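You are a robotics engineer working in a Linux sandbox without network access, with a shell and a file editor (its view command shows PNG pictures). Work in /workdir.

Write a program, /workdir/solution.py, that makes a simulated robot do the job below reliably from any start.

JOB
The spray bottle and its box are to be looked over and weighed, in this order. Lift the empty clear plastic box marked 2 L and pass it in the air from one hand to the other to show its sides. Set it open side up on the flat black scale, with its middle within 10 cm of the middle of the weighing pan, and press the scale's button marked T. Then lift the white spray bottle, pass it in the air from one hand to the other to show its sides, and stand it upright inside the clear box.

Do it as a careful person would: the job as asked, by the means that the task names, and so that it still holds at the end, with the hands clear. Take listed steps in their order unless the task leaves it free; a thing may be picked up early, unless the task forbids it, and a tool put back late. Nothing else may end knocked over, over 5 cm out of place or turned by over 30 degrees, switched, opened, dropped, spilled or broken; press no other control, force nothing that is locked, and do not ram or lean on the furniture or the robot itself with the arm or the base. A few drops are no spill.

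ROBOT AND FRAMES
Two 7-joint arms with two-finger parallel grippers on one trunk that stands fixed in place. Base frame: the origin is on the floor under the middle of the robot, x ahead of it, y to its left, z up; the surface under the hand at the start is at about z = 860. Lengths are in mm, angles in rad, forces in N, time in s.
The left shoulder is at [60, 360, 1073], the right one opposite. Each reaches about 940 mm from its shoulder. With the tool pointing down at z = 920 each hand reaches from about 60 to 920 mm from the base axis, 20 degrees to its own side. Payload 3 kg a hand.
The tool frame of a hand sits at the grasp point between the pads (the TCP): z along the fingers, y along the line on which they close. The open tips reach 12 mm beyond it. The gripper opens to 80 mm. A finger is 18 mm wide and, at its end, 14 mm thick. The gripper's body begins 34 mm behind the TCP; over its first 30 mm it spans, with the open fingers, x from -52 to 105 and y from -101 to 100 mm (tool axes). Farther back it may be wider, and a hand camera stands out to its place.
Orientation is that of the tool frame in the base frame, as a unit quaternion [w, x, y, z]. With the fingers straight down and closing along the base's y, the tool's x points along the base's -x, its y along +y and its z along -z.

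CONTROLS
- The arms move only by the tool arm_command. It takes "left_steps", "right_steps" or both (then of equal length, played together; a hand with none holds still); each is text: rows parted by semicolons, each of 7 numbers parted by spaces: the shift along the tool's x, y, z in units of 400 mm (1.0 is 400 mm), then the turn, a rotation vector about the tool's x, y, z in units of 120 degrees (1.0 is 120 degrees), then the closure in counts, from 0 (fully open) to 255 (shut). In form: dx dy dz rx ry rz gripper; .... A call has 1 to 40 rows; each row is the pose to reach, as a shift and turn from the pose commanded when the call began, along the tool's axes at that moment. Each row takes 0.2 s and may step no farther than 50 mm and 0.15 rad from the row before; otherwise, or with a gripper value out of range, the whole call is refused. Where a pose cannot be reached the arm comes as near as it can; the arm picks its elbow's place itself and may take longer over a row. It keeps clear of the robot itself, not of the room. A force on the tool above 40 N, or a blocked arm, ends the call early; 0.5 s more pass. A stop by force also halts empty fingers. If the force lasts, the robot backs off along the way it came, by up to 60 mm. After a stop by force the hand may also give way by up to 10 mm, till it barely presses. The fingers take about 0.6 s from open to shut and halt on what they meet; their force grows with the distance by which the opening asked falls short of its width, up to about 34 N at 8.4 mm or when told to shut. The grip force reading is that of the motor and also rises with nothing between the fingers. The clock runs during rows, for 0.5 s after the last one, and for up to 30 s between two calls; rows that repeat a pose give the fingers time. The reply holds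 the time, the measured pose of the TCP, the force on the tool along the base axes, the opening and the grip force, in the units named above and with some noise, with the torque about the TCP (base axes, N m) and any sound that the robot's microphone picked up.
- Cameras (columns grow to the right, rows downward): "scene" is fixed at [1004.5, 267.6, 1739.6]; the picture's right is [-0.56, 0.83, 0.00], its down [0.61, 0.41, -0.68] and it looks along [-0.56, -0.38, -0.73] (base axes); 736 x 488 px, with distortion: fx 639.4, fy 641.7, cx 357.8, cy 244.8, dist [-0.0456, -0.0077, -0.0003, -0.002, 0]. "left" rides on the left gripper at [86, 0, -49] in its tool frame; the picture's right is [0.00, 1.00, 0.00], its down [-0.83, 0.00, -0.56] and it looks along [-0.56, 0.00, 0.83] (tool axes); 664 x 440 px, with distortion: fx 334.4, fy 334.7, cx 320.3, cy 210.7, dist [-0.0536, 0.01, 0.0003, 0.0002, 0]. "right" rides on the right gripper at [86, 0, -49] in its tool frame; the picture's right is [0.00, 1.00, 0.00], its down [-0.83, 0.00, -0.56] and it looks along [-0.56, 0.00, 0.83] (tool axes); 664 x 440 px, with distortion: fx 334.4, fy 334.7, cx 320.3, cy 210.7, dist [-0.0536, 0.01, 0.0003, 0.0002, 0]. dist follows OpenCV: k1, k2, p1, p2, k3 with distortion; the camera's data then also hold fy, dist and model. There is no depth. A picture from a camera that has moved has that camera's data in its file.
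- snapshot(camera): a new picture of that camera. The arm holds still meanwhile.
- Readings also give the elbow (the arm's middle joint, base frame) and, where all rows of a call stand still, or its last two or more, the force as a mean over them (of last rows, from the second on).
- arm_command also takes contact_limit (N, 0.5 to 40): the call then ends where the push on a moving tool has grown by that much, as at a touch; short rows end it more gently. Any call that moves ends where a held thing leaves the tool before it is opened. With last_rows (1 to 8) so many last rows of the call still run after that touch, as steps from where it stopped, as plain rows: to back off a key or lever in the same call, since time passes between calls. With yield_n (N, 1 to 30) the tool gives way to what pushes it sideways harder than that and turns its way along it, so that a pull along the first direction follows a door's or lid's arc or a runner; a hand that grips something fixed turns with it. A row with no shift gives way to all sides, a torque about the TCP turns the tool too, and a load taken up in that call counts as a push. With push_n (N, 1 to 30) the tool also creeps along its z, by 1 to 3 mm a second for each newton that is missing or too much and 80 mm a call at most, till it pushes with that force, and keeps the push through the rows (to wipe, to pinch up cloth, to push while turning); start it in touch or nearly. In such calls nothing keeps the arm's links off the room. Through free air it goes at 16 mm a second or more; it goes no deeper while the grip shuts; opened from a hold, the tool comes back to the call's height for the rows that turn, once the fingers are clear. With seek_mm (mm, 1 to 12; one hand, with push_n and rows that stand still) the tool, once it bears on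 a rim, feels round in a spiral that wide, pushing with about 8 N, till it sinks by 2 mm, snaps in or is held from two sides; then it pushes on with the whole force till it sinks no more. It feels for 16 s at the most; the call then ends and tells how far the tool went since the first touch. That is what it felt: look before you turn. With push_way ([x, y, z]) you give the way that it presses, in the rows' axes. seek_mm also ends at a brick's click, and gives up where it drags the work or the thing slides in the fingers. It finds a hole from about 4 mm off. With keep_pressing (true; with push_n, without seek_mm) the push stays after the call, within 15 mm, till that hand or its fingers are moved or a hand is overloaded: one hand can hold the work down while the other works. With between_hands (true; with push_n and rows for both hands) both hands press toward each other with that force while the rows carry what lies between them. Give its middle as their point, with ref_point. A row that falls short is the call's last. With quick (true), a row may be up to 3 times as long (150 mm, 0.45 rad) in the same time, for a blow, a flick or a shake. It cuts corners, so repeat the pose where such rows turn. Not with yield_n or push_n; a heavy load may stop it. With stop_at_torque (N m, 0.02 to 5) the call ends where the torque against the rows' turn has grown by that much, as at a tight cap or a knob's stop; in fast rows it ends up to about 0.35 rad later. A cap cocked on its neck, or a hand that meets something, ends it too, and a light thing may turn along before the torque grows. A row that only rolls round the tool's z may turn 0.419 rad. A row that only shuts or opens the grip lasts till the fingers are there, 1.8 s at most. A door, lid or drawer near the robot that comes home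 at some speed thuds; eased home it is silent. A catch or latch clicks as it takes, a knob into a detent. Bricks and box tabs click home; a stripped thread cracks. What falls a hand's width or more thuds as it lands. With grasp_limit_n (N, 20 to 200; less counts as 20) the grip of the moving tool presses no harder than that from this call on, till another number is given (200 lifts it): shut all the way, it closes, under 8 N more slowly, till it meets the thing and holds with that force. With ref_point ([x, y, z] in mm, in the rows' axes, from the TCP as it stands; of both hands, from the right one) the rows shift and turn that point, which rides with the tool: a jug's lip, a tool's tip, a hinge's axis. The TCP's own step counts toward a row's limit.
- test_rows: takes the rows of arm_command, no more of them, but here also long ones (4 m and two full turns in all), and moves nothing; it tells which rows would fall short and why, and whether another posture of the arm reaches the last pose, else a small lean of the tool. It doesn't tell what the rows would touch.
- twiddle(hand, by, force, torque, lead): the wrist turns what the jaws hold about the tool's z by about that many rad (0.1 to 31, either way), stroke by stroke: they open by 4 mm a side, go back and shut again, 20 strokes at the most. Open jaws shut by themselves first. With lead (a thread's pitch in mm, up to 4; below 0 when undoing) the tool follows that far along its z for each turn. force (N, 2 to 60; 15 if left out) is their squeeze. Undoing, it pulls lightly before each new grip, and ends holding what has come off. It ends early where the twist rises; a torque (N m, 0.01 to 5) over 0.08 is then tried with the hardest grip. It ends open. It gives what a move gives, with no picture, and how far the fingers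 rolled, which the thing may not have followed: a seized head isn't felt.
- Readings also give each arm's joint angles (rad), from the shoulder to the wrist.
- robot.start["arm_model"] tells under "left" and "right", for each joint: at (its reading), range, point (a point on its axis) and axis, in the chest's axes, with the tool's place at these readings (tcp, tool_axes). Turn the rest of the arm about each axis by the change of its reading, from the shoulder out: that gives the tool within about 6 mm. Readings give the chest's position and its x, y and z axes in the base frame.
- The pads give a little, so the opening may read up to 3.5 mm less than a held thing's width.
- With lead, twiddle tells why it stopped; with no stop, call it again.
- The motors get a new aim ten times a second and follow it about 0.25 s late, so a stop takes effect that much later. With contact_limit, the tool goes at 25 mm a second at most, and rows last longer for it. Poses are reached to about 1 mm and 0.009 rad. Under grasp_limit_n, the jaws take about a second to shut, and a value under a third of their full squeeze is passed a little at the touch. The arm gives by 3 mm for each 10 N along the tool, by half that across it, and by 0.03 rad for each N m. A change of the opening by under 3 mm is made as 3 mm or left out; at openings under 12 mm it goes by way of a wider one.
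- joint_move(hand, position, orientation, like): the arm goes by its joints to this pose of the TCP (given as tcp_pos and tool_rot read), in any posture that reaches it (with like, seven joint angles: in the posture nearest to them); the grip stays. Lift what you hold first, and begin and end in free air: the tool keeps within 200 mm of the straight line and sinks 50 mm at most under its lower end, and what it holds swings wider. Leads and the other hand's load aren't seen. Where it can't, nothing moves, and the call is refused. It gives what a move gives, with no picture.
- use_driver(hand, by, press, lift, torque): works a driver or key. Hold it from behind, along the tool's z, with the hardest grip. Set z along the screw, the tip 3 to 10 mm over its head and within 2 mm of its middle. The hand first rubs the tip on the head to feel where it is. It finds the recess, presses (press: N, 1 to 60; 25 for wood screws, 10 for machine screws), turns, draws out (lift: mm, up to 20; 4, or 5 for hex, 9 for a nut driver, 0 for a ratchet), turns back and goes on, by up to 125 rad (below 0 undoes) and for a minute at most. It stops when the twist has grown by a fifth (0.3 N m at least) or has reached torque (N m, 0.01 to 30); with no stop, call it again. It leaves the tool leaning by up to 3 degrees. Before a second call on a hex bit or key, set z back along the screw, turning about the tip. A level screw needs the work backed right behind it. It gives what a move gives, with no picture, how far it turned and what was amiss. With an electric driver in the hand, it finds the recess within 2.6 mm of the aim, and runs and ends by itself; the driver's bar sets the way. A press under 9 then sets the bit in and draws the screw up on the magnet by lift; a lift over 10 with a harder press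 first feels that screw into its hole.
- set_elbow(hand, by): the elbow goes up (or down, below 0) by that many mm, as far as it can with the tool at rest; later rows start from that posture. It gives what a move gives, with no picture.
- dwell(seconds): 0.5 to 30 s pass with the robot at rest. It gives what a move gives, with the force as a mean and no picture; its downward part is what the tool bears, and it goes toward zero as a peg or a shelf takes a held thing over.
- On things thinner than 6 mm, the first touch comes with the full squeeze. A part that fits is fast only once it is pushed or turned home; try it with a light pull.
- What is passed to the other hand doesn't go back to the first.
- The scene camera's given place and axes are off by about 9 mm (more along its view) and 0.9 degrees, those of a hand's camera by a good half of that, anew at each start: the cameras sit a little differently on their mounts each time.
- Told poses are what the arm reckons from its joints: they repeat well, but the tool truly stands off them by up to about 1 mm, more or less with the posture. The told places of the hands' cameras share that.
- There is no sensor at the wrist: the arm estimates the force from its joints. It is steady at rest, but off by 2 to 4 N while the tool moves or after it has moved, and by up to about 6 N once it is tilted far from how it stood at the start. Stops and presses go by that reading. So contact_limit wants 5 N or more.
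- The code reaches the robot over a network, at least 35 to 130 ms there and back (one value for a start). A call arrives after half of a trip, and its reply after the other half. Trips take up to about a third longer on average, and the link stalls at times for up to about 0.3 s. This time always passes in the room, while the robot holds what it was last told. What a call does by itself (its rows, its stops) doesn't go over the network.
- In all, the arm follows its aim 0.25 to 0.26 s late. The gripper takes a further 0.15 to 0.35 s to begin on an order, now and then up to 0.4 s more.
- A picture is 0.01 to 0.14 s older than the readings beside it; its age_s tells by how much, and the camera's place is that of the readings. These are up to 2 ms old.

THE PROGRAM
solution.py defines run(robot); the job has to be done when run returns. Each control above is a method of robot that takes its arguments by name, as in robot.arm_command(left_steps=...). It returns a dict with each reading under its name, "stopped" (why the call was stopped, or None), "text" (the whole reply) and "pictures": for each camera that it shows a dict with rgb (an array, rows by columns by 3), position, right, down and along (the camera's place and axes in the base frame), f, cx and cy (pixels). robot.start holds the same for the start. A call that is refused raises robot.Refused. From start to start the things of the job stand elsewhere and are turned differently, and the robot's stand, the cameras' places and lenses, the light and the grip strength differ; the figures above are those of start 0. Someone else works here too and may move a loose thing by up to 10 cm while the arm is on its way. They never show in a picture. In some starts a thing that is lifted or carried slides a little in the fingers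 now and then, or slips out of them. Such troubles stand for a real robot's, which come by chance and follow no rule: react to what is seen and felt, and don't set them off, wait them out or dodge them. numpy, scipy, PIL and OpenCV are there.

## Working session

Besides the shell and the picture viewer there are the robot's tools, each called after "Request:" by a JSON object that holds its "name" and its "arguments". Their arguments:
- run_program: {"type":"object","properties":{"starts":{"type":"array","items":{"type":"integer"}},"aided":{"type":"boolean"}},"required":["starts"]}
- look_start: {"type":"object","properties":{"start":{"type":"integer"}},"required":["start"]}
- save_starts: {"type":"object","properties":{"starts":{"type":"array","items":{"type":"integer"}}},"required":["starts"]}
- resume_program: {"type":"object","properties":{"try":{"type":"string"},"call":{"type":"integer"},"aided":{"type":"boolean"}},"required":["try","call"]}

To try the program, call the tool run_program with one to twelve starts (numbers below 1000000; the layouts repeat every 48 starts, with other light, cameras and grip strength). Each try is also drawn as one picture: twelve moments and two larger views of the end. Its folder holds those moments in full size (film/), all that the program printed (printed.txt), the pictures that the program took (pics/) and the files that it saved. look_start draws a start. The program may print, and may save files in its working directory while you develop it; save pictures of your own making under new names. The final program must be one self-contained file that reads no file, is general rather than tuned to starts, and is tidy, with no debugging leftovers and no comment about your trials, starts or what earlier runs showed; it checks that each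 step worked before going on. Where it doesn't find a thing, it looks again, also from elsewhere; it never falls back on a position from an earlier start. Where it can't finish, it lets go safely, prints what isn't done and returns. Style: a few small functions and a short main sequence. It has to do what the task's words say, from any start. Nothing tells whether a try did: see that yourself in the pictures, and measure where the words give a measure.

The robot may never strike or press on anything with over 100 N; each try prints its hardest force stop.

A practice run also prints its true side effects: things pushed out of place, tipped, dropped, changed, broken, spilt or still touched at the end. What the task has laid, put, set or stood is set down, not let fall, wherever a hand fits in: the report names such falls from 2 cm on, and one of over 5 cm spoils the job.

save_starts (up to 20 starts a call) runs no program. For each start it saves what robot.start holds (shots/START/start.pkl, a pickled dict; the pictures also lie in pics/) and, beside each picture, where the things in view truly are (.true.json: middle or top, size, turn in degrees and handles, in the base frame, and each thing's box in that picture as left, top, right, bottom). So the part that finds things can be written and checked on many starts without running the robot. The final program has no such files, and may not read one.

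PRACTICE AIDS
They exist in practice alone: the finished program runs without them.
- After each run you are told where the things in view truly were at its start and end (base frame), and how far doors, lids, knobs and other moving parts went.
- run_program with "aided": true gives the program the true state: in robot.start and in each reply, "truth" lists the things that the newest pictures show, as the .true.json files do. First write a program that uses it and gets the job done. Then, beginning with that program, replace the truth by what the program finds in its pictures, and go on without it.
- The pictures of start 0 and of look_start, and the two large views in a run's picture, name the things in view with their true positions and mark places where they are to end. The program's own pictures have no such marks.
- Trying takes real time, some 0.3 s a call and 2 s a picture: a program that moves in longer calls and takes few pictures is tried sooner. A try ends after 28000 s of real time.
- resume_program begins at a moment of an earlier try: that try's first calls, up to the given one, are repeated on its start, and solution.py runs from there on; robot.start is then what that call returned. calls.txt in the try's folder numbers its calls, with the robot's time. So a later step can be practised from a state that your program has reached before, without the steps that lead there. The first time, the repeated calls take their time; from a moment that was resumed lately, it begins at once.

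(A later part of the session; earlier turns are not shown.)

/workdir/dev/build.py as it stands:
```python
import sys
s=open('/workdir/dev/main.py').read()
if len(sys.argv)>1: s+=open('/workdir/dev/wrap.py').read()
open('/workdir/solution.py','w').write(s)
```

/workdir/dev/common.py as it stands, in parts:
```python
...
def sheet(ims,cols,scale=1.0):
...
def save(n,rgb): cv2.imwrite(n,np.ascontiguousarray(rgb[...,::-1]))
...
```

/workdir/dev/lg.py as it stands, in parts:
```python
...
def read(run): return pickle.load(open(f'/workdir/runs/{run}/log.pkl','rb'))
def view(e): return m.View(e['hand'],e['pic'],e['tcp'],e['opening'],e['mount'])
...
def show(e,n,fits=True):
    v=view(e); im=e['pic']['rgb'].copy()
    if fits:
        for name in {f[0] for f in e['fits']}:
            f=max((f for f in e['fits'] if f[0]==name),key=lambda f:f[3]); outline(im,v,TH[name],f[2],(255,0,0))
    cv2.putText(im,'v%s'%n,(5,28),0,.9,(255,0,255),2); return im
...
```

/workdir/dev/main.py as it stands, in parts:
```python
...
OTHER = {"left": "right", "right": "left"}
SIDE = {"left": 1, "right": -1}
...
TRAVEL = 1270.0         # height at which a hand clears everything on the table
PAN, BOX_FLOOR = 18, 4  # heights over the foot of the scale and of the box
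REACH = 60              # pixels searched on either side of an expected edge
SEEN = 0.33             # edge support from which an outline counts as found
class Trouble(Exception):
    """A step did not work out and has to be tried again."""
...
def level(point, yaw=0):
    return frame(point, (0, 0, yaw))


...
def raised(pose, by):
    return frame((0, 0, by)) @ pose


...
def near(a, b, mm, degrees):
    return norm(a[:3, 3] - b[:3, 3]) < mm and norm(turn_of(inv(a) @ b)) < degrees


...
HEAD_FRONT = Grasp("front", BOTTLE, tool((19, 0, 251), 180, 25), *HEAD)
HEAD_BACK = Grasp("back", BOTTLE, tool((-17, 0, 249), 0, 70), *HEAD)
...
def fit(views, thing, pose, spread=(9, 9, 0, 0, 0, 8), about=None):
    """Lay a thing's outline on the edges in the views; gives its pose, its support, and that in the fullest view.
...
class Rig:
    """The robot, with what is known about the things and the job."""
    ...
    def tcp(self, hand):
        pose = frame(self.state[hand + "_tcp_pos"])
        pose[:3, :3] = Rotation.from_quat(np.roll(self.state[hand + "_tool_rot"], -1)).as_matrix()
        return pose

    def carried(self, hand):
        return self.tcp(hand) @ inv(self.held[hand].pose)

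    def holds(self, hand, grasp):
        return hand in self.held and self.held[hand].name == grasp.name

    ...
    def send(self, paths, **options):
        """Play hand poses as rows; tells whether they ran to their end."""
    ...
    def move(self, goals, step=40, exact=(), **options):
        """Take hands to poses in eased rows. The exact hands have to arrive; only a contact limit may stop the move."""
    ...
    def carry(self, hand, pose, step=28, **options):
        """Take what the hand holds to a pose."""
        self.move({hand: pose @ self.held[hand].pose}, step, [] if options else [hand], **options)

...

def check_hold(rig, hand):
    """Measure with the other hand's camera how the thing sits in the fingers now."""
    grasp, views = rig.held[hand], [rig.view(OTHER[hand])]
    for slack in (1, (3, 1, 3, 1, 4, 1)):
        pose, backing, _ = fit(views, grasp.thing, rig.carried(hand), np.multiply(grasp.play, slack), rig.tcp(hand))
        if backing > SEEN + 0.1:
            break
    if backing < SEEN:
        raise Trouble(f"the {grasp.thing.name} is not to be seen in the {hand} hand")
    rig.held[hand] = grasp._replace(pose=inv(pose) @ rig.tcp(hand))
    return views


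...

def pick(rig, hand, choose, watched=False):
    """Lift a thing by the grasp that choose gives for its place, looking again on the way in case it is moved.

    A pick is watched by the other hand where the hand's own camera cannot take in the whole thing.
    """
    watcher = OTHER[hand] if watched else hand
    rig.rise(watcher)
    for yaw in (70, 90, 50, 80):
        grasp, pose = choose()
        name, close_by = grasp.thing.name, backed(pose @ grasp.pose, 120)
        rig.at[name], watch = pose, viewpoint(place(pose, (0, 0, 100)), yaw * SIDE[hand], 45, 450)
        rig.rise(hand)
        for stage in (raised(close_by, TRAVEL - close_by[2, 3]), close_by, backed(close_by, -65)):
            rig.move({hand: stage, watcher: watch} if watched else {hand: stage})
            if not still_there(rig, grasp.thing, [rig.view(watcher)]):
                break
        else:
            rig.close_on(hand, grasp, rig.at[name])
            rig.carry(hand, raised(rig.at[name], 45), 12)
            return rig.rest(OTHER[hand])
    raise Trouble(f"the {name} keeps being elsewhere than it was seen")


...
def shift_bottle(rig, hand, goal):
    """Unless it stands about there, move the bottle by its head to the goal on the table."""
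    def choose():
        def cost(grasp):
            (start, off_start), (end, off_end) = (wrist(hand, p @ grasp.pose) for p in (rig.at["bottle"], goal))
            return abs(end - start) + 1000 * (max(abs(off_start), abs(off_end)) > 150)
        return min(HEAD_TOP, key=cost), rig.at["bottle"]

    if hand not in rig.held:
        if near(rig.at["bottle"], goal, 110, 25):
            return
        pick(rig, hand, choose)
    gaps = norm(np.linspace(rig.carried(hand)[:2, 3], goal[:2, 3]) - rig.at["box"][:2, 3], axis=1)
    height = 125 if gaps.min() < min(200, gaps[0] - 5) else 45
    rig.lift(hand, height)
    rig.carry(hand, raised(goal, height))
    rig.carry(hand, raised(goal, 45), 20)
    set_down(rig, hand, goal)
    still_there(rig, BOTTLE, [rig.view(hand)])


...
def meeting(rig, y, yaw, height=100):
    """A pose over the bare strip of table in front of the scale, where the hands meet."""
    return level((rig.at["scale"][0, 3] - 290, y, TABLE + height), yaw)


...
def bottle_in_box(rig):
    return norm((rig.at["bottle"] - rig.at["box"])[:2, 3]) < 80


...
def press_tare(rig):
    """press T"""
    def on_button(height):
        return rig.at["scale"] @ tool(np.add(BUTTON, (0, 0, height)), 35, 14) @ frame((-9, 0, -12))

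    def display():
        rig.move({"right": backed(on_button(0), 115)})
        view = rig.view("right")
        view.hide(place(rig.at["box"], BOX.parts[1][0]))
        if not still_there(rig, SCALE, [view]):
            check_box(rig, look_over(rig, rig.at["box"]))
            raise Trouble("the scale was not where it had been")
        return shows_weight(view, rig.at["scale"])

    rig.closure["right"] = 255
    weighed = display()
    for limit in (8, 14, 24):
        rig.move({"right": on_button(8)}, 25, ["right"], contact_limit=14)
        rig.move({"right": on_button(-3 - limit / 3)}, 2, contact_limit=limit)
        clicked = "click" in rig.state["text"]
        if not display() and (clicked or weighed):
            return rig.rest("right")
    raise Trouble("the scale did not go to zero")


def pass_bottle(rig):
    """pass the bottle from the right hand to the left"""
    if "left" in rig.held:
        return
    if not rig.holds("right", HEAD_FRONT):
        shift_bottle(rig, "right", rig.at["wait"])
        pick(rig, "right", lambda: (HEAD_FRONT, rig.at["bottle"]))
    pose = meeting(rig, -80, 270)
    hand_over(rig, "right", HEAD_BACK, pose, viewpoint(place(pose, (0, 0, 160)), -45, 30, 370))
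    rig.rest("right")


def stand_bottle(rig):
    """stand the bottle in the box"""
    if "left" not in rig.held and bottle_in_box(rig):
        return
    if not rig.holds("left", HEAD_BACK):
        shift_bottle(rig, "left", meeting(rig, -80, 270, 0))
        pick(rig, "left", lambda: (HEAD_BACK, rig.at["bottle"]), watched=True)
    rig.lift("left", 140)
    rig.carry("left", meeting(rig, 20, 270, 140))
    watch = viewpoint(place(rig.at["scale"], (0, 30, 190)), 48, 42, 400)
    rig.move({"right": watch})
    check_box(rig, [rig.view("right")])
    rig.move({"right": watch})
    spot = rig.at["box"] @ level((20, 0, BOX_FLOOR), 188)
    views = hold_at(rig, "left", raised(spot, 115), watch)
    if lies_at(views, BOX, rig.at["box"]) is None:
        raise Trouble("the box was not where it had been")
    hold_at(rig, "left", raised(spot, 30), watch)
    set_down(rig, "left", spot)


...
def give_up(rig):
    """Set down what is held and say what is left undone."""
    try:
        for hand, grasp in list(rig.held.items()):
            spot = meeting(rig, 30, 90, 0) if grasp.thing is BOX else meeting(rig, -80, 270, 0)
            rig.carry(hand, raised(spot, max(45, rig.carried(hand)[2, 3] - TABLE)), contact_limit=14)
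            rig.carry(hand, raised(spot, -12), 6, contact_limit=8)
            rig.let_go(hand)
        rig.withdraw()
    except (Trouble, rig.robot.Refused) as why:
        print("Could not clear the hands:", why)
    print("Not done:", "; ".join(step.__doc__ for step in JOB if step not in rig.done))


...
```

View /workdir/runs/017_start78/film.png

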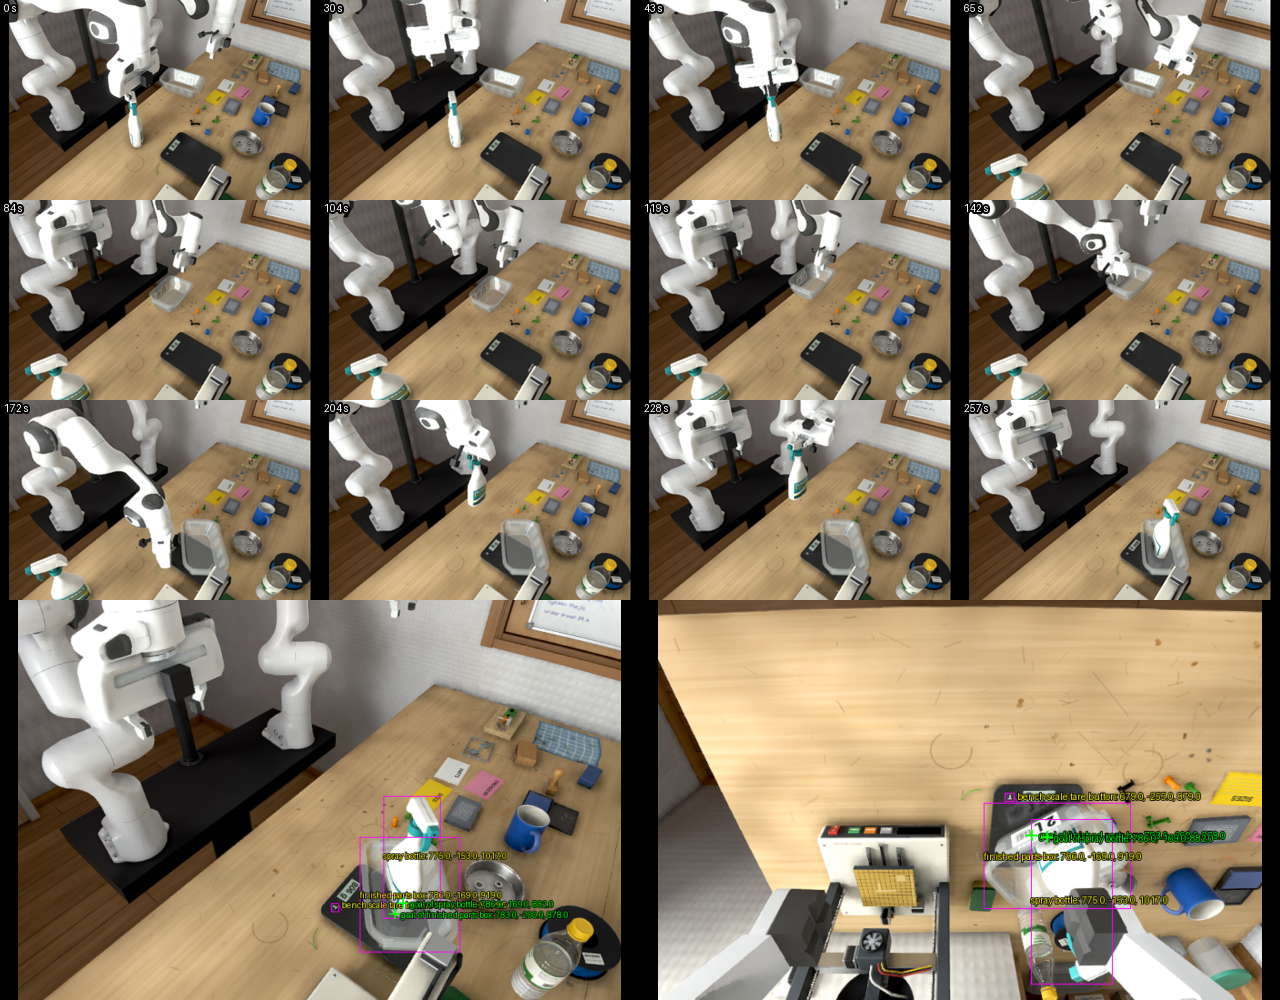

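```bash
cd /workdir && cat > dev/t18.py <<'E'
import sys,glob; sys.path.insert(0,'/workdir/dev')
from lg import *
R=[]
for d in sorted(glob.glob('/workdir/runs/01[67]*')):
    L=read(d.split('/')[-1])
    for e in L:
        f=[f for f in e['fits'] if f[5]]
        if f and e['step']=='pass_bottle': R.append((f[0][3],d[-2:],e))
    del L
R.sort(key=lambda r:r[0]); print([(round(r[0],2),r[1]) for r in R])
ims=[]
for q,s,e in R[:3]:
    v=view(e); ims.append(show(e,s+' %.2f'%q))
for q,s,e in R[:3]:
    v=view(e); x=v.log@np.float32(m.PALE); ims.append(cv2.cvtColor(np.uint8(np.clip((x-3.8)*120,0,255)),cv2.COLOR_GRAY2RGB))
save('/workdir/out/a.png',sheet(ims,3,.85))
E
python3 dev/t18.py
```

```text
[(np.float64(0.39), '79'), (np.float64(0.44), '57'), (np.float64(0.45), '67'), (np.float64(0.47), '70'), (np.float64(0.48), '69'), (np.float64(0.51), '86'), (np.float64(0.52), '72'), (np.float64(0.52), '76'), (np.float64(0.52), '81'), (np.float64(0.53), '82'), (np.float64(0.53), '83'), (np.float64(0.54), '80'), (np.float64(0.55), '75'), (np.float64(0.56), '87'), (np.float64(0.56), '73'), (np.float64(0.58), '78'), (np.float64(0.58), '84'), (np.float64(0.59), '66'), (np.float64(0.62), '71'), (np.float64(0.63), '68'), (np.float64(0.64), '85'), (np.float64(0.64), '65'), (np.float64(0.65), '65')]
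```

View /workdir/out/a.png

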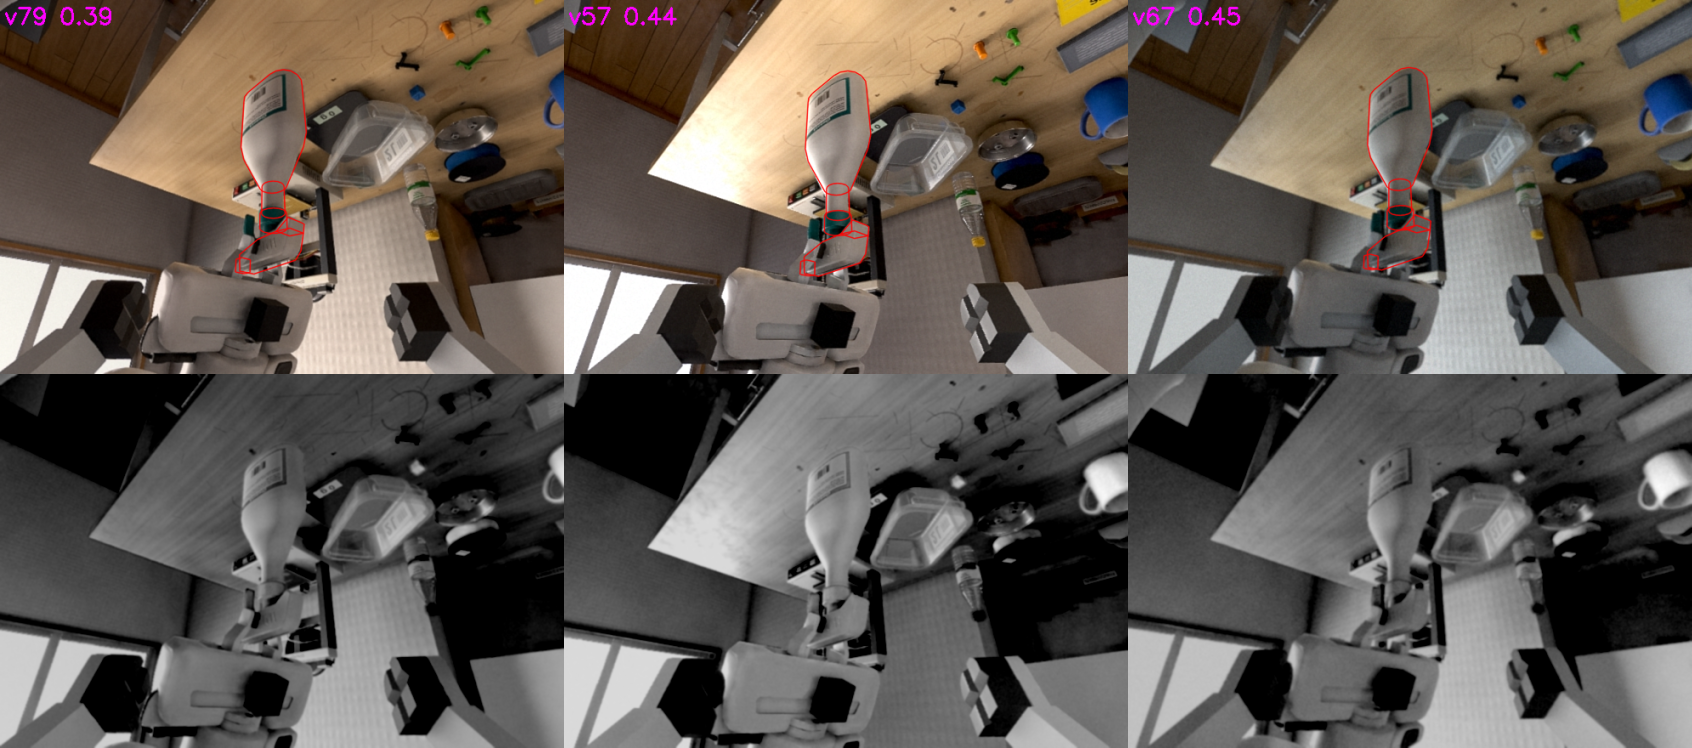

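```bash
cd /workdir && python3 - <<'E'
s=open('dev/main.py').read()
def rep(a,b):
    global s
    assert s.count(a)==1,(a,s.count(a)); s=s.replace(a,b)
def block(start,end,new):
    global s
    i=s.index(start); j=s.index(end,i); s=s[:i]+new+s[j:]
block("def check_hold(rig","def pick(rig",'''def check_hold(rig, hand, views):
    """Measure in the views how the thing sits in the fingers now; tells whether they show it."""
    grasp = rig.held[hand]
    for slack in (1, (3, 1, 3, 1, 4, 1)):
        pose, backing, _ = fit(views, grasp.thing, rig.carried(hand), np.multiply(grasp.play, slack), rig.tcp(hand))
        if backing > SEEN + 0.1:
            break
    if backing > SEEN:
        rig.held[hand] = grasp._replace(pose=inv(pose) @ rig.tcp(hand))
    return backing > SEEN


def hold_at(rig, hand, pose, watch):
    """Hold the thing at a pose however it has slid, as the other hand sees it from the viewpoint watch or beside it."""
    for _ in range(3):
        rig.carry(hand, pose)
        rig.move({OTHER[hand]: watch})
        views = [rig.view(OTHER[hand])]
        seen = check_hold(rig, hand, views)
        if not seen:
            watch = pose @ level((0, 0, 0), 15 * SIDE[hand]) @ inv(pose) @ watch
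        elif near(rig.carried(hand), pose, 10, 3.5):
            break
    if not seen:
        raise Trouble(f"the {rig.held[hand].thing.name} is not to be seen in the {hand} hand")
    return views


''')
rep('''        pick(rig, "right", lambda: (HEAD_FRONT, rig.at["bottle"]))
''','''        pick(rig, "right", lambda: (HEAD_FRONT, rig.at["bottle"]))
        rig.carry("right", meeting(rig, -80, 270, LOW))
''')
rep('''    if "left" not in rig.held and bottle_in_box(rig):
        return
    if not rig.holds("left", HEAD_BACK):
        shift_bottle(rig, "left", meeting(rig, -80, 270, 0))
''','''    if not rig.holds("left", HEAD_BACK):
        if not bottle_in_box(rig):
            shift_bottle(rig, "left", meeting(rig, -80, 270, 0))
''')
rep('''PAN, BOX_FLOOR =''','''LOW = 45                # height at which things are carried over the bare table
PAN, BOX_FLOOR =''')
rep("raised(rig.at[name], 45), 12)","raised(rig.at[name], LOW), 12)")
rep("gaps[0] - 5) else 45","gaps[0] - 5) else LOW")
rep("raised(goal, 45), 20)","raised(goal, LOW), 20)")
rep("max(45, rig.carried","max(LOW, rig.carried")
open('dev/main.py','w').write(s)
E
cat > dev/faults.py <<'E'

# ======== dev fault injection (practice only)
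_F={454:('stand_bottle','left',2,'after'),582:('set_box','right',1,'before'),480:('set_box','right',1,'after'),
    451:('stand_bottle','left',3,'after'),498:('pass_bottle','right',4,'after'),399:('box_off',),472:('blind',)}
_carry0,_cb0,_ch0,_run1=Rig.carry,check_box,check_hold,run
_N={}
def _drop(s,hand):
    print('INJECT drop',hand)
    s.state.update(s.robot.arm_command(**{hand+'_steps':';'.join(['0 0 0 0 0 0 110']*4+['0 0 0 0 0 0 255']*4)}))
    s.send({hand:[s.aim[hand]]})
def _carry(s,hand,*a,**k):
    f=_ST.get('fault') or ('',); hit=False
    if f[:2]==(_ST['step'],hand):
        _N['n']=_N.get('n',0)+1; hit=_N['n']==f[2]
    if hit and f[3]=='before': _drop(s,hand)
    _carry0(s,hand,*a,**k)
    if hit and f[3]=='after': _drop(s,hand)
Rig.carry=_carry
def check_box(rig,views):
    if _ST.get('fault')==('box_off',) and _ST['step']=='stand_bottle':
        _ST['fault']=None; print('INJECT box off'); rig.done-={set_box,press_tare}; raise Trouble('injected')
    _cb0(rig,views)
def check_hold(rig,hand,views):
    ok=_ch0(rig,hand,views)
    if _ST.get('fault')==('blind',):
        _N['b']=_N.get('b',0)+1
        if _N['b']%3: print('INJECT blind'); return False
    return ok
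def run(robot):
    for t in robot.start.get('truth',[]):
        if t['name']=='finished parts box': _ST['fault']=_F.get(round(t['centre'][0]))
    print('FAULT',_ST.get('fault')); _run1(robot)
E
python3 dev/build.py dev && cat dev/faults.py >> solution.py && python3 -c "import solution"
```

```text
(no output)
```

Request:
{"name": "run_program", "arguments": {"starts": [75,76,78,79,80,81,82], "aided": true}}

```text
start 75: the program ran to its end; ended at 427 s after 245 calls; force stops 0; side effects: spray tipped; spray on the floor; spray was dropped, not set down; picture: runs/018_start75/film.png
truly, at the start (base frame, mm): finished parts box middle [454.0, 239.0, 901.0], turned -92.0 degrees; bench scale pan top [783.0, -200.0, 878.0], turned -90.0 degrees; bench scale tare button middle [679.0, -255.0, 879.0], slid to -0.0 (shut 0.0, open 2.0); spray bottle middle [521.0, -275.0, 995.0], turned -159.0 degrees; tray top [454.0, 239.0, 864.0], turned -92.0 degrees; spray bottle trigger middle [556.0, -262.0, 1085.0], turned to -0.0 degrees (shut 0.0, open 20.0); filament scrap middle [683.0, -328.0, 861.0], turned -60.0 degrees; index card middle [680.0, 235.0, 861.0], turned -94.0 degrees; printed peg middle [670.0, 105.0, 875.0], turned -90.0 degrees; printer file button middle [752.0, -494.0, 889.0], slid to -0.0 (shut 0.0, open 2.0); thick printed peg middle [655.0, 55.0, 875.0], turned -90.0 degrees; bench scale middle [765.0, -200.0, 869.0], turned -90.0 degrees; print head middle [891.0, -501.0, 1080.0], slid to 90.0 (shut 0.0, open 100.0); printer heat button middle [752.0, -526.0, 889.0], slid to -0.0 (shut 0.0, open 2.0); printed base plate middle [785.0, 215.0, 866.0], turned -86.0 degrees; index card middle [685.0, 385.0, 861.0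], turned -87.0 degrees
truly, at the end (base frame, mm): finished parts box middle [785.0, -167.0, 919.0], turned -54.0 degrees; bench scale pan top [783.0, -200.0, 878.0], turned -90.0 degrees; bench scale tare button middle [679.0, -255.0, 879.0], slid to -0.0 (shut 0.0, open 2.0); spray bottle middle [184.0, 241.0, 48.0], turned 1.0 degrees; tray top [785.0, -167.0, 882.0], turned -54.0 degrees
truly, parts that move: bench scale tare button slides from 0 (shut) to 2 (open) mm: -0 at the start, -0 to 1.2 on the way, -0 at the end; spray bottle trigger turns from 0 (shut) to 20 (open) degrees: -0 at the start, -0 to -0 on the way, -0 at the end; printer file button slides from 0 (shut) to 2 (open) mm: -0 at the start, -0 to -0 on the way, -0 at the end; print head slides from 0 (shut) to 100 (open) mm: 90 at the start, 90 to 90 on the way, 90 at the end; printer heat button slides from 0 (shut) to 2 (open) mm: -0 at the start, -0 to -0 on the way, -0 at the end; printer print button slides from 0 (shut) to 2 (open) mm: -0 at the start, -0 to -0 on the way, -0 at the end; print bed slides from -32 (shut) to 32 (open) mm: 0 at the start, 0 to 0 on the way, 0 at the end; printer spool turns from 0 (shut) to 360 (open) degrees: -0 at the start, -0 to -0 on the way, -0 at the end

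start 76: the program ran to its end; ended at 268 s after 125 calls; force stops 0; side effects: none; picture: runs/018_start76/film.png
truly, at the start (base frame, mm): finished parts box middle [582.0, 277.0, 901.0], turned 85.0 degrees; bench scale pan top [833.0, -150.0, 878.0], turned -90.0 degrees; bench scale tare button middle [729.0, -205.0, 879.0], slid to -0.0 (shut 0.0, open 2.0); spray bottle middle [495.0, -245.0, 995.0], turned -109.0 degrees; tray top [582.0, 277.0, 864.0], turned 85.0 degrees; spray bottle trigger middle [507.0, -210.0, 1085.0], turned to -0.0 degrees (shut 0.0, open 20.0); thick printed peg middle [705.0, 105.0, 875.0], turned -90.0 degrees; printed peg middle [720.0, 155.0, 875.0], turned -90.0 degrees; index card middle [730.0, 285.0, 861.0], turned -94.0 degrees; filament scrap middle [733.0, -278.0, 861.0], turned -60.0 degrees; printed hook middle [731.0, 34.0, 864.0], turned -140.0 degrees; bench scale middle [815.0, -150.0, 869.0], turned -90.0 degrees; printed hook middle [801.0, 121.0, 864.0], turned -65.0 degrees; printed test cube middle [810.0, 15.0, 870.0], turned -75.0 degrees; printed base plate middle [835.0, 265.0, 866.0], turned -86.0 degrees
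truly, at the end (base frame, mm): finished parts box middle [839.0, -119.0, 919.0], turned 126.0 degrees; bench scale pan top [833.0, -150.0, 878.0], turned -90.0 degrees; bench scale tare button middle [729.0, -205.0, 879.0], slid to -0.0 (shut 0.0, open 2.0); spray bottle middle [830.0, -104.0, 1017.0], turned 134.0 degrees; tray top [839.0, -119.0, 882.0], turned 126.0 degrees
truly, parts that move: bench scale tare button slides from 0 (shut) to 2 (open) mm: -0 at the start, -0 to 2 on the way, -0 at the end; spray bottle trigger turns from 0 (shut) to 20 (open) degrees: -0 at the start, -0 to -0 on the way, -0 at the end; print head slides from 0 (shut) to 100 (open) mm: 90 at the start, 90 to 90 on the way, 90 at the end; print bed slides from -32 (shut) to 32 (open) mm: 0 at the start, 0 to 0 on the way, 0 at the end; printer carriage slides from -55 (shut) to 30 (open) mm: 0 at the start, 0 to 0 on the way, 0 at the end; printer spool turns from 0 (shut) to 360 (open) degrees: -0 at the start, -0 to -0 on the way, -0 at the end; printer power switch turns from -11 (shut) to 11 (open) degrees: -11 at the start, -11 to -11 on the way, -11 at the end; bent steel tab turns from -20 (shut) to 70 (open) degrees: 40 at the start, 40 to 40 on the way, 40 at the end

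start 78: the program ran to its end; ended at 325 s after 156 calls; force stops 0; side effects: none; picture: runs/018_start78/film.png
truly, at the start (base frame, mm): finished parts box middle [480.0, 172.0, 901.0], turned -170.0 degrees; bench scale pan top [783.0, -200.0, 878.0], turned -90.0 degrees; bench scale tare button middle [679.0, -255.0, 879.0], slid to -0.0 (shut 0.0, open 2.0); spray bottle middle [516.0, -271.0, 995.0], turned 141.0 degrees; spray bottle trigger middle [544.0, -294.0, 1085.0], turned to -0.0 degrees (shut 0.0, open 20.0); index card middle [680.0, 235.0, 861.0], turned -94.0 degrees; printed peg middle [670.0, 105.0, 875.0], turned -90.0 degrees; thick printed peg middle [655.0, 55.0, 875.0], turned -90.0 degrees; printed base plate middle [785.0, 215.0, 866.0], turned -86.0 degrees; index card middle [685.0, 385.0, 861.0], turned -87.0 degrees; printed hook middle [751.0, 71.0, 864.0], turned -65.0 degrees; filament scrap middle [683.0, -328.0, 861.0], turned -60.0 degrees; index card middle [790.0, 380.0, 861.0], turned -97.0 degrees; printed hook middle [681.0, -16.0, 864.0], turned -140.0 degrees; bench scale middle [765.0, -200.0, 869.0], turned -90.0 degrees; filament scrap middle [878.0, 299.0, 861.0], turned -110.0 degrees
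truly, at the end (base frame, mm): finished parts box middle [789.0, -170.0, 919.0], turned -55.0 degrees; bench scale pan top [783.0, -200.0, 878.0], turned -90.0 degrees; bench scale tare button middle [679.0, -255.0, 879.0], slid to -0.0 (shut 0.0, open 2.0); spray bottle middle [776.0, -157.0, 1017.0], turned 133.0 degrees; tray top [789.0, -170.0, 882.0], turned -55.0 degrees
truly, parts that move: bench scale tare button slides from 0 (shut) to 2 (open) mm: -0 at the start, -0 to 1.5 on the way, -0 at the end; spray bottle trigger turns from 0 (shut) to 20 (open) degrees: -0 at the start, -0 to -0 on the way, -0 at the end; printer file button slides from 0 (shut) to 2 (open) mm: -0 at the start, -0 to -0 on the way, -0 at the end; print head slides from 0 (shut) to 100 (open) mm: 90 at the start, 90 to 90 on the way, 90 at the end; printer heat button slides from 0 (shut) to 2 (open) mm: -0 at the start, -0 to -0 on the way, -0 at the end; printer spool turns from 0 (shut) to 360 (open) degrees: -0 at the start, -0 to -0 on the way, -0 at the end; print bed slides from -32 (shut) to 32 (open) mm: 0 at the start, 0 to 0 on the way, 0 at the end; printer power switch turns from -11 (shut) to 11 (open) degrees: -11 at the start, -11 to -11 on the way, -11 at the end

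start 79: the program ran to its end; ended at 450 s after 254 calls; force stops 0; side effects: peg fat tipped; spray tipped; hook loose black was pushed out of place; hook loose green was pushed out of place; peg fat was pushed out of place; cube was pushed out of place; picture: runs/018_start79/film.png
truly, at the start (base frame, mm): finished parts box middle [451.0, 137.0, 901.0], turned 85.0 degrees; bench scale pan top [783.0, -100.0, 878.0], turned -90.0 degrees; bench scale tare button middle [679.0, -155.0, 879.0], slid to -0.0 (shut 0.0, open 2.0); spray bottle middle [455.0, -130.0, 995.0], turned 16.0 degrees; tray top [451.0, 137.0, 864.0], turned 85.0 degrees; thick printed peg middle [655.0, 155.0, 875.0], turned -90.0 degrees; spray bottle trigger middle [419.0, -140.0, 1085.0], turned to -0.0 degrees (shut 0.0, open 20.0); printed peg middle [670.0, 205.0, 875.0], turned -90.0 degrees; printed hook middle [681.0, 84.0, 864.0], turned -140.0 degrees; print head middle [891.0, -402.0, 1080.0], slid to 90.0 (shut 0.0, open 100.0); printed hook middle [751.0, 171.0, 864.0], turned -65.0 degrees; filament scrap middle [683.0, -228.0, 861.0], turned -60.0 degrees; printed test cube middle [760.0, 65.0, 870.0], turned -75.0 degrees; printer file button middle [752.0, -394.0, 889.0], slid to -0.0 (shut 0.0, open 2.0); index card middle [680.0, 335.0, 861.0], turned -94.0 degrees; printer heat button middle [752.0, -426.0, 889.0], slid to -0.0 (shut 0.0, open 2.0)
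truly, at the end (base frame, mm): finished parts box middle [758.0, 71.0, 911.0], turned 138.0 degrees; bench scale pan top [783.0, -100.0, 878.0], turned -90.0 degrees; bench scale tare button middle [679.0, -155.0, 879.0], slid to -0.0 (shut 0.0, open 2.0); spray bottle middle [741.0, 125.0, 938.0], turned -144.0 degrees; tray top [758.0, 67.0, 874.0], turned 138.0 degrees
truly, parts that move: bench scale tare button slides from 0 (shut) to 2 (open) mm: -0 at the start, -0 to 2 on the way, -0 at the end; spray bottle trigger turns from 0 (shut) to 20 (open) degrees: -0 at the start, -0 to -0 on the way, -0 at the end; print head slides from 0 (shut) to 100 (open) mm: 90 at the start, 90 to 90 on the way, 90 at the end; printer file button slides from 0 (shut) to 2 (open) mm: -0 at the start, -0 to -0 on the way, -0 at the end; printer heat button slides from 0 (shut) to 2 (open) mm: -0 at the start, -0 to -0 on the way, -0 at the end; printer print button slides from 0 (shut) to 2 (open) mm: -0 at the start, -0 to -0 on the way, -0 at the end; print bed slides from -32 (shut) to 32 (open) mm: 0 at the start, 0 to 0 on the way, 0 at the end; printer carriage slides from -55 (shut) to 30 (open) mm: 0 at the start, 0 to 0 on the way, 0 at the end

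start 80: the program ran to its end; ended at 293 s after 148 calls; force stops 0; side effects: none; picture: runs/018_start80/film.png
truly, at the start (base frame, mm): finished parts box middle [498.0, 348.0, 901.0], turned 114.0 degrees; bench scale pan top [783.0, -150.0, 878.0], turned -90.0 degrees; bench scale tare button middle [679.0, -205.0, 879.0], slid to -0.0 (shut 0.0, open 2.0); spray bottle middle [445.0, -266.0, 995.0], turned -17.0 degrees; tray top [498.0, 348.0, 864.0], turned 114.0 degrees; index card middle [680.0, 285.0, 861.0], turned -94.0 degrees; printed peg middle [670.0, 155.0, 875.0], turned -90.0 degrees; printed base plate middle [785.0, 265.0, 866.0], turned -86.0 degrees; thick printed peg middle [655.0, 105.0, 875.0], turned -90.0 degrees; index card middle [685.0, 435.0, 861.0], turned -87.0 degrees; printed hook middle [751.0, 121.0, 864.0], turned -65.0 degrees; index card middle [790.0, 430.0, 861.0], turned -97.0 degrees; filament scrap middle [683.0, -278.0, 861.0], turned -60.0 degrees; bench scale middle [765.0, -150.0, 869.0], turned -90.0 degrees; print head middle [891.0, -452.0, 1080.0], slid to 90.0 (shut 0.0, open 100.0); printed hook middle [681.0, 34.0, 864.0], turned -140.0 degrees
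truly, at the end (base frame, mm): finished parts box middle [791.0, -117.0, 919.0], turned 125.0 degrees; bench scale pan top [783.0, -150.0, 878.0], turned -90.0 degrees; bench scale tare button middle [679.0, -205.0, 879.0], slid to -0.0 (shut 0.0, open 2.0); spray bottle middle [782.0, -103.0, 1017.0], turned 134.0 degrees; tray top [791.0, -117.0, 882.0], turned 125.0 degrees
truly, parts that move: bench scale tare button slides from 0 (shut) to 2 (open) mm: -0 at the start, -0 to 2 on the way, -0 at the end; print head slides from 0 (shut) to 100 (open) mm: 90 at the start, 90 to 90 on the way, 90 at the end; printer spool turns from 0 (shut) to 360 (open) degrees: -0 at the start, -0 to -0 on the way, -0 at the end; spray bottle trigger turns from 0 (shut) to 20 (open) degrees: -0 at the start, -0 to -0 on the way, -0 at the end; printer file button slides from 0 (shut) to 2 (open) mm: -0 at the start, -0 to -0 on the way, -0 at the end; printer heat button slides from 0 (shut) to 2 (open) mm: -0 at the start, -0 to -0 on the way, -0 at the end; printer print button slides from 0 (shut) to 2 (open) mm: -0 at the start, -0 to -0 on the way, -0 at the end; printer power switch turns from -11 (shut) to 11 (open) degrees: -11 at the start, -11 to -11 on the way, -11 at the end

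start 81: the program ran to its end; ended at 319 s after 152 calls; force stops 0; side effects: none; picture: runs/018_start81/film.png
truly, at the start (base frame, mm): finished parts box middle [399.0, 329.0, 901.0], turned 102.0 degrees; bench scale pan top [733.0, -150.0, 878.0], turned -90.0 degrees; bench scale tare button middle [629.0, -205.0, 879.0], slid to -0.0 (shut 0.0, open 2.0); spray bottle middle [517.0, -198.0, 995.0], turned 171.0 degrees; tray top [399.0, 329.0, 864.0], turned 102.0 degrees; spray bottle trigger middle [554.0, -204.0, 1085.0], turned to -0.0 degrees (shut 0.0, open 20.0); printed peg middle [620.0, 155.0, 875.0], turned -90.0 degrees; thick printed peg middle [605.0, 105.0, 875.0], turned -90.0 degrees; index card middle [630.0, 285.0, 861.0], turned -94.0 degrees; printed hook middle [701.0, 121.0, 864.0], turned -65.0 degrees; printed base plate middle [735.0, 265.0, 866.0], turned -86.0 degrees; printed hook middle [631.0, 34.0, 864.0], turned -140.0 degrees; printed test cube middle [710.0, 15.0, 870.0], turned -75.0 degrees; index card middle [635.0, 435.0, 861.0], turned -87.0 degrees; filament scrap middle [633.0, -278.0, 861.0], turned -60.0 degrees; bench scale middle [715.0, -150.0, 869.0], turned -90.0 degrees
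truly, at the end (base frame, mm): finished parts box middle [741.0, -119.0, 919.0], turned 124.0 degrees; bench scale pan top [733.0, -150.0, 878.0], turned -90.0 degrees; bench scale tare button middle [629.0, -205.0, 879.0], slid to -0.0 (shut 0.0, open 2.0); spray bottle middle [728.0, -104.0, 1017.0], turned 133.0 degrees; tray top [741.0, -119.0, 882.0], turned 124.0 degrees; spray bottle trigger middle [753.0, -131.0, 1107.0], turned to -0.0 degrees (shut 0.0, open 20.0)
truly, parts that move: bench scale tare button slides from 0 (shut) to 2 (open) mm: -0 at the start, -0 to 2 on the way, -0 at the end; spray bottle trigger turns from 0 (shut) to 20 (open) degrees: -0 at the start, -0 to -0 on the way, -0 at the end; print head slides from 0 (shut) to 100 (open) mm: 90 at the start, 90 to 90 on the way, 90 at the end; printer file button slides from 0 (shut) to 2 (open) mm: -0 at the start, -0 to -0 on the way, -0 at the end; printer spool turns from 0 (shut) to 360 (open) degrees: -0 at the start, -0 to -0 on the way, -0 at the end; print bed slides from -32 (shut) to 32 (open) mm: 0 at the start, 0 to 0 on the way, 0 at the end; printer carriage slides from -55 (shut) to 30 (open) mm: 0 at the start, 0 to 0 on the way, 0 at the end; printer power switch turns from -11 (shut) to 11 (open) degrees: -11 at the start, -11 to -11 on the way, -11 at the end

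start 82: the program ran to its end; ended at 262 s after 134 calls; force stops 0; side effects: none; picture: runs/018_start82/film.png
truly, at the start (base frame, mm): finished parts box middle [472.0, 138.0, 901.0], turned -63.0 degrees; bench scale pan top [783.0, -150.0, 878.0], turned -90.0 degrees; bench scale tare button middle [679.0, -205.0, 879.0], slid to -0.0 (shut 0.0, open 2.0); spray bottle middle [425.0, -212.0, 995.0], turned -82.0 degrees; tray top [472.0, 138.0, 864.0], turned -63.0 degrees; spray bottle trigger middle [420.0, -175.0, 1085.0], turned to -0.0 degrees (shut 0.0, open 20.0); printed peg middle [670.0, 155.0, 875.0], turned -90.0 degrees; thick printed peg middle [655.0, 105.0, 875.0], turned -90.0 degrees; index card middle [680.0, 285.0, 861.0], turned -94.0 degrees; printed base plate middle [785.0, 265.0, 866.0], turned -86.0 degrees; printed hook middle [751.0, 121.0, 864.0], turned -65.0 degrees; print head middle [891.0, -451.0, 1080.0], slid to 90.0 (shut 0.0, open 100.0); printed hook middle [681.0, 34.0, 864.0], turned -140.0 degrees; index card middle [685.0, 435.0, 861.0], turned -87.0 degrees; printed test cube middle [760.0, 15.0, 870.0], turned -75.0 degrees; printer file button middle [752.0, -444.0, 889.0], slid to -0.0 (shut 0.0, open 2.0)
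truly, at the end (base frame, mm): finished parts box middle [790.0, -111.0, 919.0], turned -56.0 degrees; bench scale pan top [783.0, -150.0, 878.0], turned -90.0 degrees; bench scale tare button middle [679.0, -205.0, 879.0], slid to -0.0 (shut 0.0, open 2.0); spray bottle middle [780.0, -96.0, 1017.0], turned 132.0 degrees; tray top [790.0, -111.0, 882.0], turned -56.0 degrees
truly, parts that move: bench scale tare button slides from 0 (shut) to 2 (open) mm: -0 at the start, -0 to 2 on the way, -0 at the end; spray bottle trigger turns from 0 (shut) to 20 (open) degrees: -0 at the start, -0 to -0 on the way, -0 at the end; print head slides from 0 (shut) to 100 (open) mm: 90 at the start, 90 to 90 on the way, 90 at the end; printer file button slides from 0 (shut) to 2 (open) mm: -0 at the start, -0 to -0 on the way, -0 at the end; printer spool turns from 0 (shut) to 360 (open) degrees: -0 at the start, -0 to -0 on the way, -0 at the end; printer heat button slides from 0 (shut) to 2 (open) mm: -0 at the start, -0 to -0 on the way, -0 at the end; printer print button slides from 0 (shut) to 2 (open) mm: -0 at the start, -0 to -0 on the way, -0 at the end; print bed slides from -32 (shut) to 32 (open) mm: 0 at the start, 0 to 0 on the way, 0 at the end
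```

```bash
cd /workdir; cp dev/main.py dev/main_v4.py; for s in 75 79 80 78; do echo == $s; sed -n '/INJECT/,$p' runs/018_start$s/printed.txt | grep -E "INJECT|Trouble|DETECT|Not done|Could|Done|STEP|stopped" | sed -E "s/\['[^]]*\]//" | cut -c1-135 | head -$([ $s = 78 ] && echo 14 || echo 7); tail -n 2 runs/018_start$s/printed.txt | head -1 | cut -c1-140; done; grep -B3 -A8 INJECT runs/018_start75/printed.txt | cut -c1-100
```

```text
== 75
INJECT drop left
Trouble while trying to stand the bottle in the box: the bottle slipped out of the left hand
DETECT v29 bottle None  true [182.0, 235.0, 49.0] y0.0 t81
DETECT v35 bottle None  true [182.0, 235.0, 49.0] y0.0 t81
DETECT v41 bottle None  true [182.0, 236.0, 49.0] y0.0 t81
Trouble while trying to stand the bottle in the box: the bottle is not to be seen standing anywhere
DETECT v42 bottle None  true [183.0, 236.0, 49.0] y0.0 t81
Not done: stand the bottle in the box; see the bottle upright in the box, with the hands clear
== 79
INJECT drop left
Trouble while trying to stand the bottle in the box: the bottle slipped out of the left hand
DETECT v27 bottle None  true [741.0, 125.0, 938.0] y-144.0 t76
DETECT v33 bottle None  true [741.0, 125.0, 938.0] y-144.0 t76
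DETECT v39 bottle None  true [741.0, 125.0, 938.0] y-144.0 t76
Trouble while trying to stand the bottle in the box: the bottle is not to be seen standing anywhere
DETECT v40 bottle None  true [741.0, 125.0, 938.0] y-144.0 t76
Not done: stand the bottle in the box; see the bottle upright in the box, with the hands clear
== 80
INJECT drop right
Trouble while trying to pass the bottle from the right hand to the left: the bottle slipped out of the right hand
DETECT v28 bottle (495 -81 860 y-90 t0.0)  true [495.0, -85.0, 995.0] y90.0 t0
STEP pass_bottle
  r 219.5 [ 524 -551 1107] e13/0.2 Fz -7.2 op 24.0 q -0.0 -0.2 -0.4 2.2 -0.1 1.1 -1.6 6 stopped in row 12 (right hand): TOUCH
STEP stand_bottle
  l 280.0 [ 765  -86 1135] e12/0.4 Fz -2.4 op 24.0 q 1.0 0.6 -0.5 1.4 1.9 0.3 -1.8 6 stopped in row 10 (left hand): TOUCH
Done: the bottle stands in the tared box on the scale.
== 78
INJECT drop right
Trouble while trying to set the box on the scale: the box slipped out of the right hand
DETECT v17 box (789 -170 878 y120 t0.0)  true [786.0, -169.0, 919.0] y-59.0 t0
STEP set_box
  r 168.2 [ 754 -241  935] e11/0.5 Fz -5.2 op 2.9 q -0.2 0.6 0.4 1.7 -0.2 0.7 -2.0 6 stopped in row 14 (right hand): TOUCH
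STEP press_tare
  r 187.8 [ 683 -252  893] e4/0.5 Fz -1.3 op 0.0 q -0.0 0.4 0.2 2.1 0.1 0.4 -0.5 8 stopped in row 11 (right hand): TOUCH
stopped in row 11 (right hand): the force on the tool changed by as much
STEP pass_bottle
  r 214.2 [ 500 -254 1155] e147/5.9 Fz -3.8 op 0.0 q 0.2 -0.4 -0.1 2.3 0.4 1.1 -1.5  stopped in row 16 (right hand): the held thing lef
Trouble while trying to pass the bottle from the right hand to the left: the bottle slipped out of the right hand
DETECT v29 bottle (502 -300 860 y-98 t0.0)  true [500.0, -302.0, 995.0] y82.0 t0
STEP pass_bottle
  r 246.8 [ 524 -601 1106] e12/0.2 Fz -8.6 op 24.0 q -0.3 -0.1 -0.2 2.1 -0.0 1.1 -1.7 6 stopped in row 12 (right hand): TOUCH
Done: the bottle stands in the tared box on the scale.
STEP stand_bottle
  l 220.9 [ 493  -62 1250] e1/0.0 Fz -6.6 op 23.9 q 1.0 -0.2 -0.4 2.1 1.4 0.9 -1.8  
  l 223.1 [ 493   38 1249] e1/0.2 Fz -6.9 op 23.9 q 0.9 -0.4 -0.5 2.2 1.2 1.0 -1.8  
INJECT drop left
  l 227.0 [ 493   38 1249] e1/0.3 Fz 0.9 op 0.0 q 0.9 -0.4 -0.5 2.2 1.2 1.0 -1.8  
Trouble while trying to stand the bottle in the box: the bottle slipped out of the left hand
  l 228.9 [ 493   38 1249] e1/0.3 Fz 0.9 op 80.0 q 0.9 -0.4 -0.5 2.2 1.2 1.0 -1.8  
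  l 231.3 [ 493  141 1297] e0/0.3 Fz 0.6 op 80.0 q 0.8 -0.5 -0.6 2.2 1.0 1.2 -1.7  
  l 236.0 [ 440  371 1300] e1/0.3 Fz 0.6 op 80.0 q -0.1 -0.5 0.1 2.0 0.0 1.7 -0.1  
  l 238.9 [ 420   66 1320] e1/0.2 Fz 1.4 op 80.0 q 0.2 -0.1 0.5 1.5 0.1 2.0 0.1  
DETECT v29 bottle None ['0.28/0.28', '0.19/0.19', '0.25/0.20', '0.34/0.06', '0.29/0.29', '0.29/0.29'
  l 242.6 [ 480  331 1260] e1/0.2 Fz 1.1 op 80.0 q 0.0 -0.3 0.1 1.9 -0.1 1.7 -0.8  
```

```bash
cd /workdir && python3 - <<'E'
s=open('dev/main.py').read()
def rep(a,b):
    global s
    assert s.count(a)==1,(a,s.count(a)); s=s.replace(a,b)
rep('''    for limit in (8, 14, 24):
''','''    for depth in (6, 8, 11):
''')
rep('''on_button(-3 - limit / 3)}, 2, contact_limit=limit)''','''on_button(-depth)}, 2, contact_limit=3 * depth)''')
open('dev/main.py','w').write(s)
E
python3 dev/build.py && python3 -c "import solution" && cmp solution.py dev/main.py && awk 'length>120{print FNR": "length}' solution.py; grep -n -E "open\(|pickle|truth|print\(" solution.py; python3 - <<'E'
import ast,re
s=open('/workdir/solution.py').read(); t=ast.parse(s)
names=[n.name for n in ast.walk(t) if isinstance(n,(ast.FunctionDef,ast.ClassDef))]+[x.id for n in t.body if isinstance(n,ast.Assign) for g in n.targets for x in ast.walk(g) if isinstance(x,ast.Name)]+[a.asname or a.name for n in t.body if isinstance(n,(ast.Import,ast.ImportFrom)) for a in n.names]
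print('unused:',[n for n in names if len(re.findall(r'\b'+n+r'\b',s))<2])
E
wc -l solution.py; grep -n "#" solution.py | grep -v -e "-----" | cut -c1-150
```

```text
800:        print("Could not clear the hands:", why)
801:    print("Not done:", "; ".join(step.__doc__ for step in JOB if step not in rig.done))
815:            print(f"Trouble while trying to {step.__doc__}: {why}")
819:    print("Done: the bottle stands in the tared box on the scale.")
unused: ['run']
819 solution.py
19:TRAVEL = 1270.0         # height at which a hand clears everything on the table
20:LOW = 45                # height at which things are carried over the bare table
21:PAN, BOX_FLOOR = 18, 4  # heights over the foot of the scale and of the box
22:REACH = 60              # pixels searched on either side of an expected edge
23:SEEN = 0.33             # edge support from which an outline counts as found
122:# Weights on the logarithms of red, green and blue by which a part stands out from what is round it.
125:# parts: convex pieces with their colours. probes: (cue, points at one height, weight) for the coarse search,
126:# which tries the yaws. floors: the heights at which it can come to stand.
133:SCALE = Thing("scale",  # the origin lies under the middle of the pan
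139:BOTTLE = Thing("bottle",  # x points along the nozzle
151:# pose: the hand in the thing's frame. widths: the openings that a good hold gives.
152:# play: how far the thing may shift along and turn about the hand's axes while it is held.
157:# The bottle hangs steadily only from its head, so both hands share that when it is passed.
260:            # A mark above the table misses only along the parallax, so its miss across it still counts.
395:        self.held = {}  # hand -> Grasp
396:        self.at = {}    # name -> pose, for the things and for the bottle's waiting place
397:        self.lost = []  # things that slipped out and have to be looked for
```

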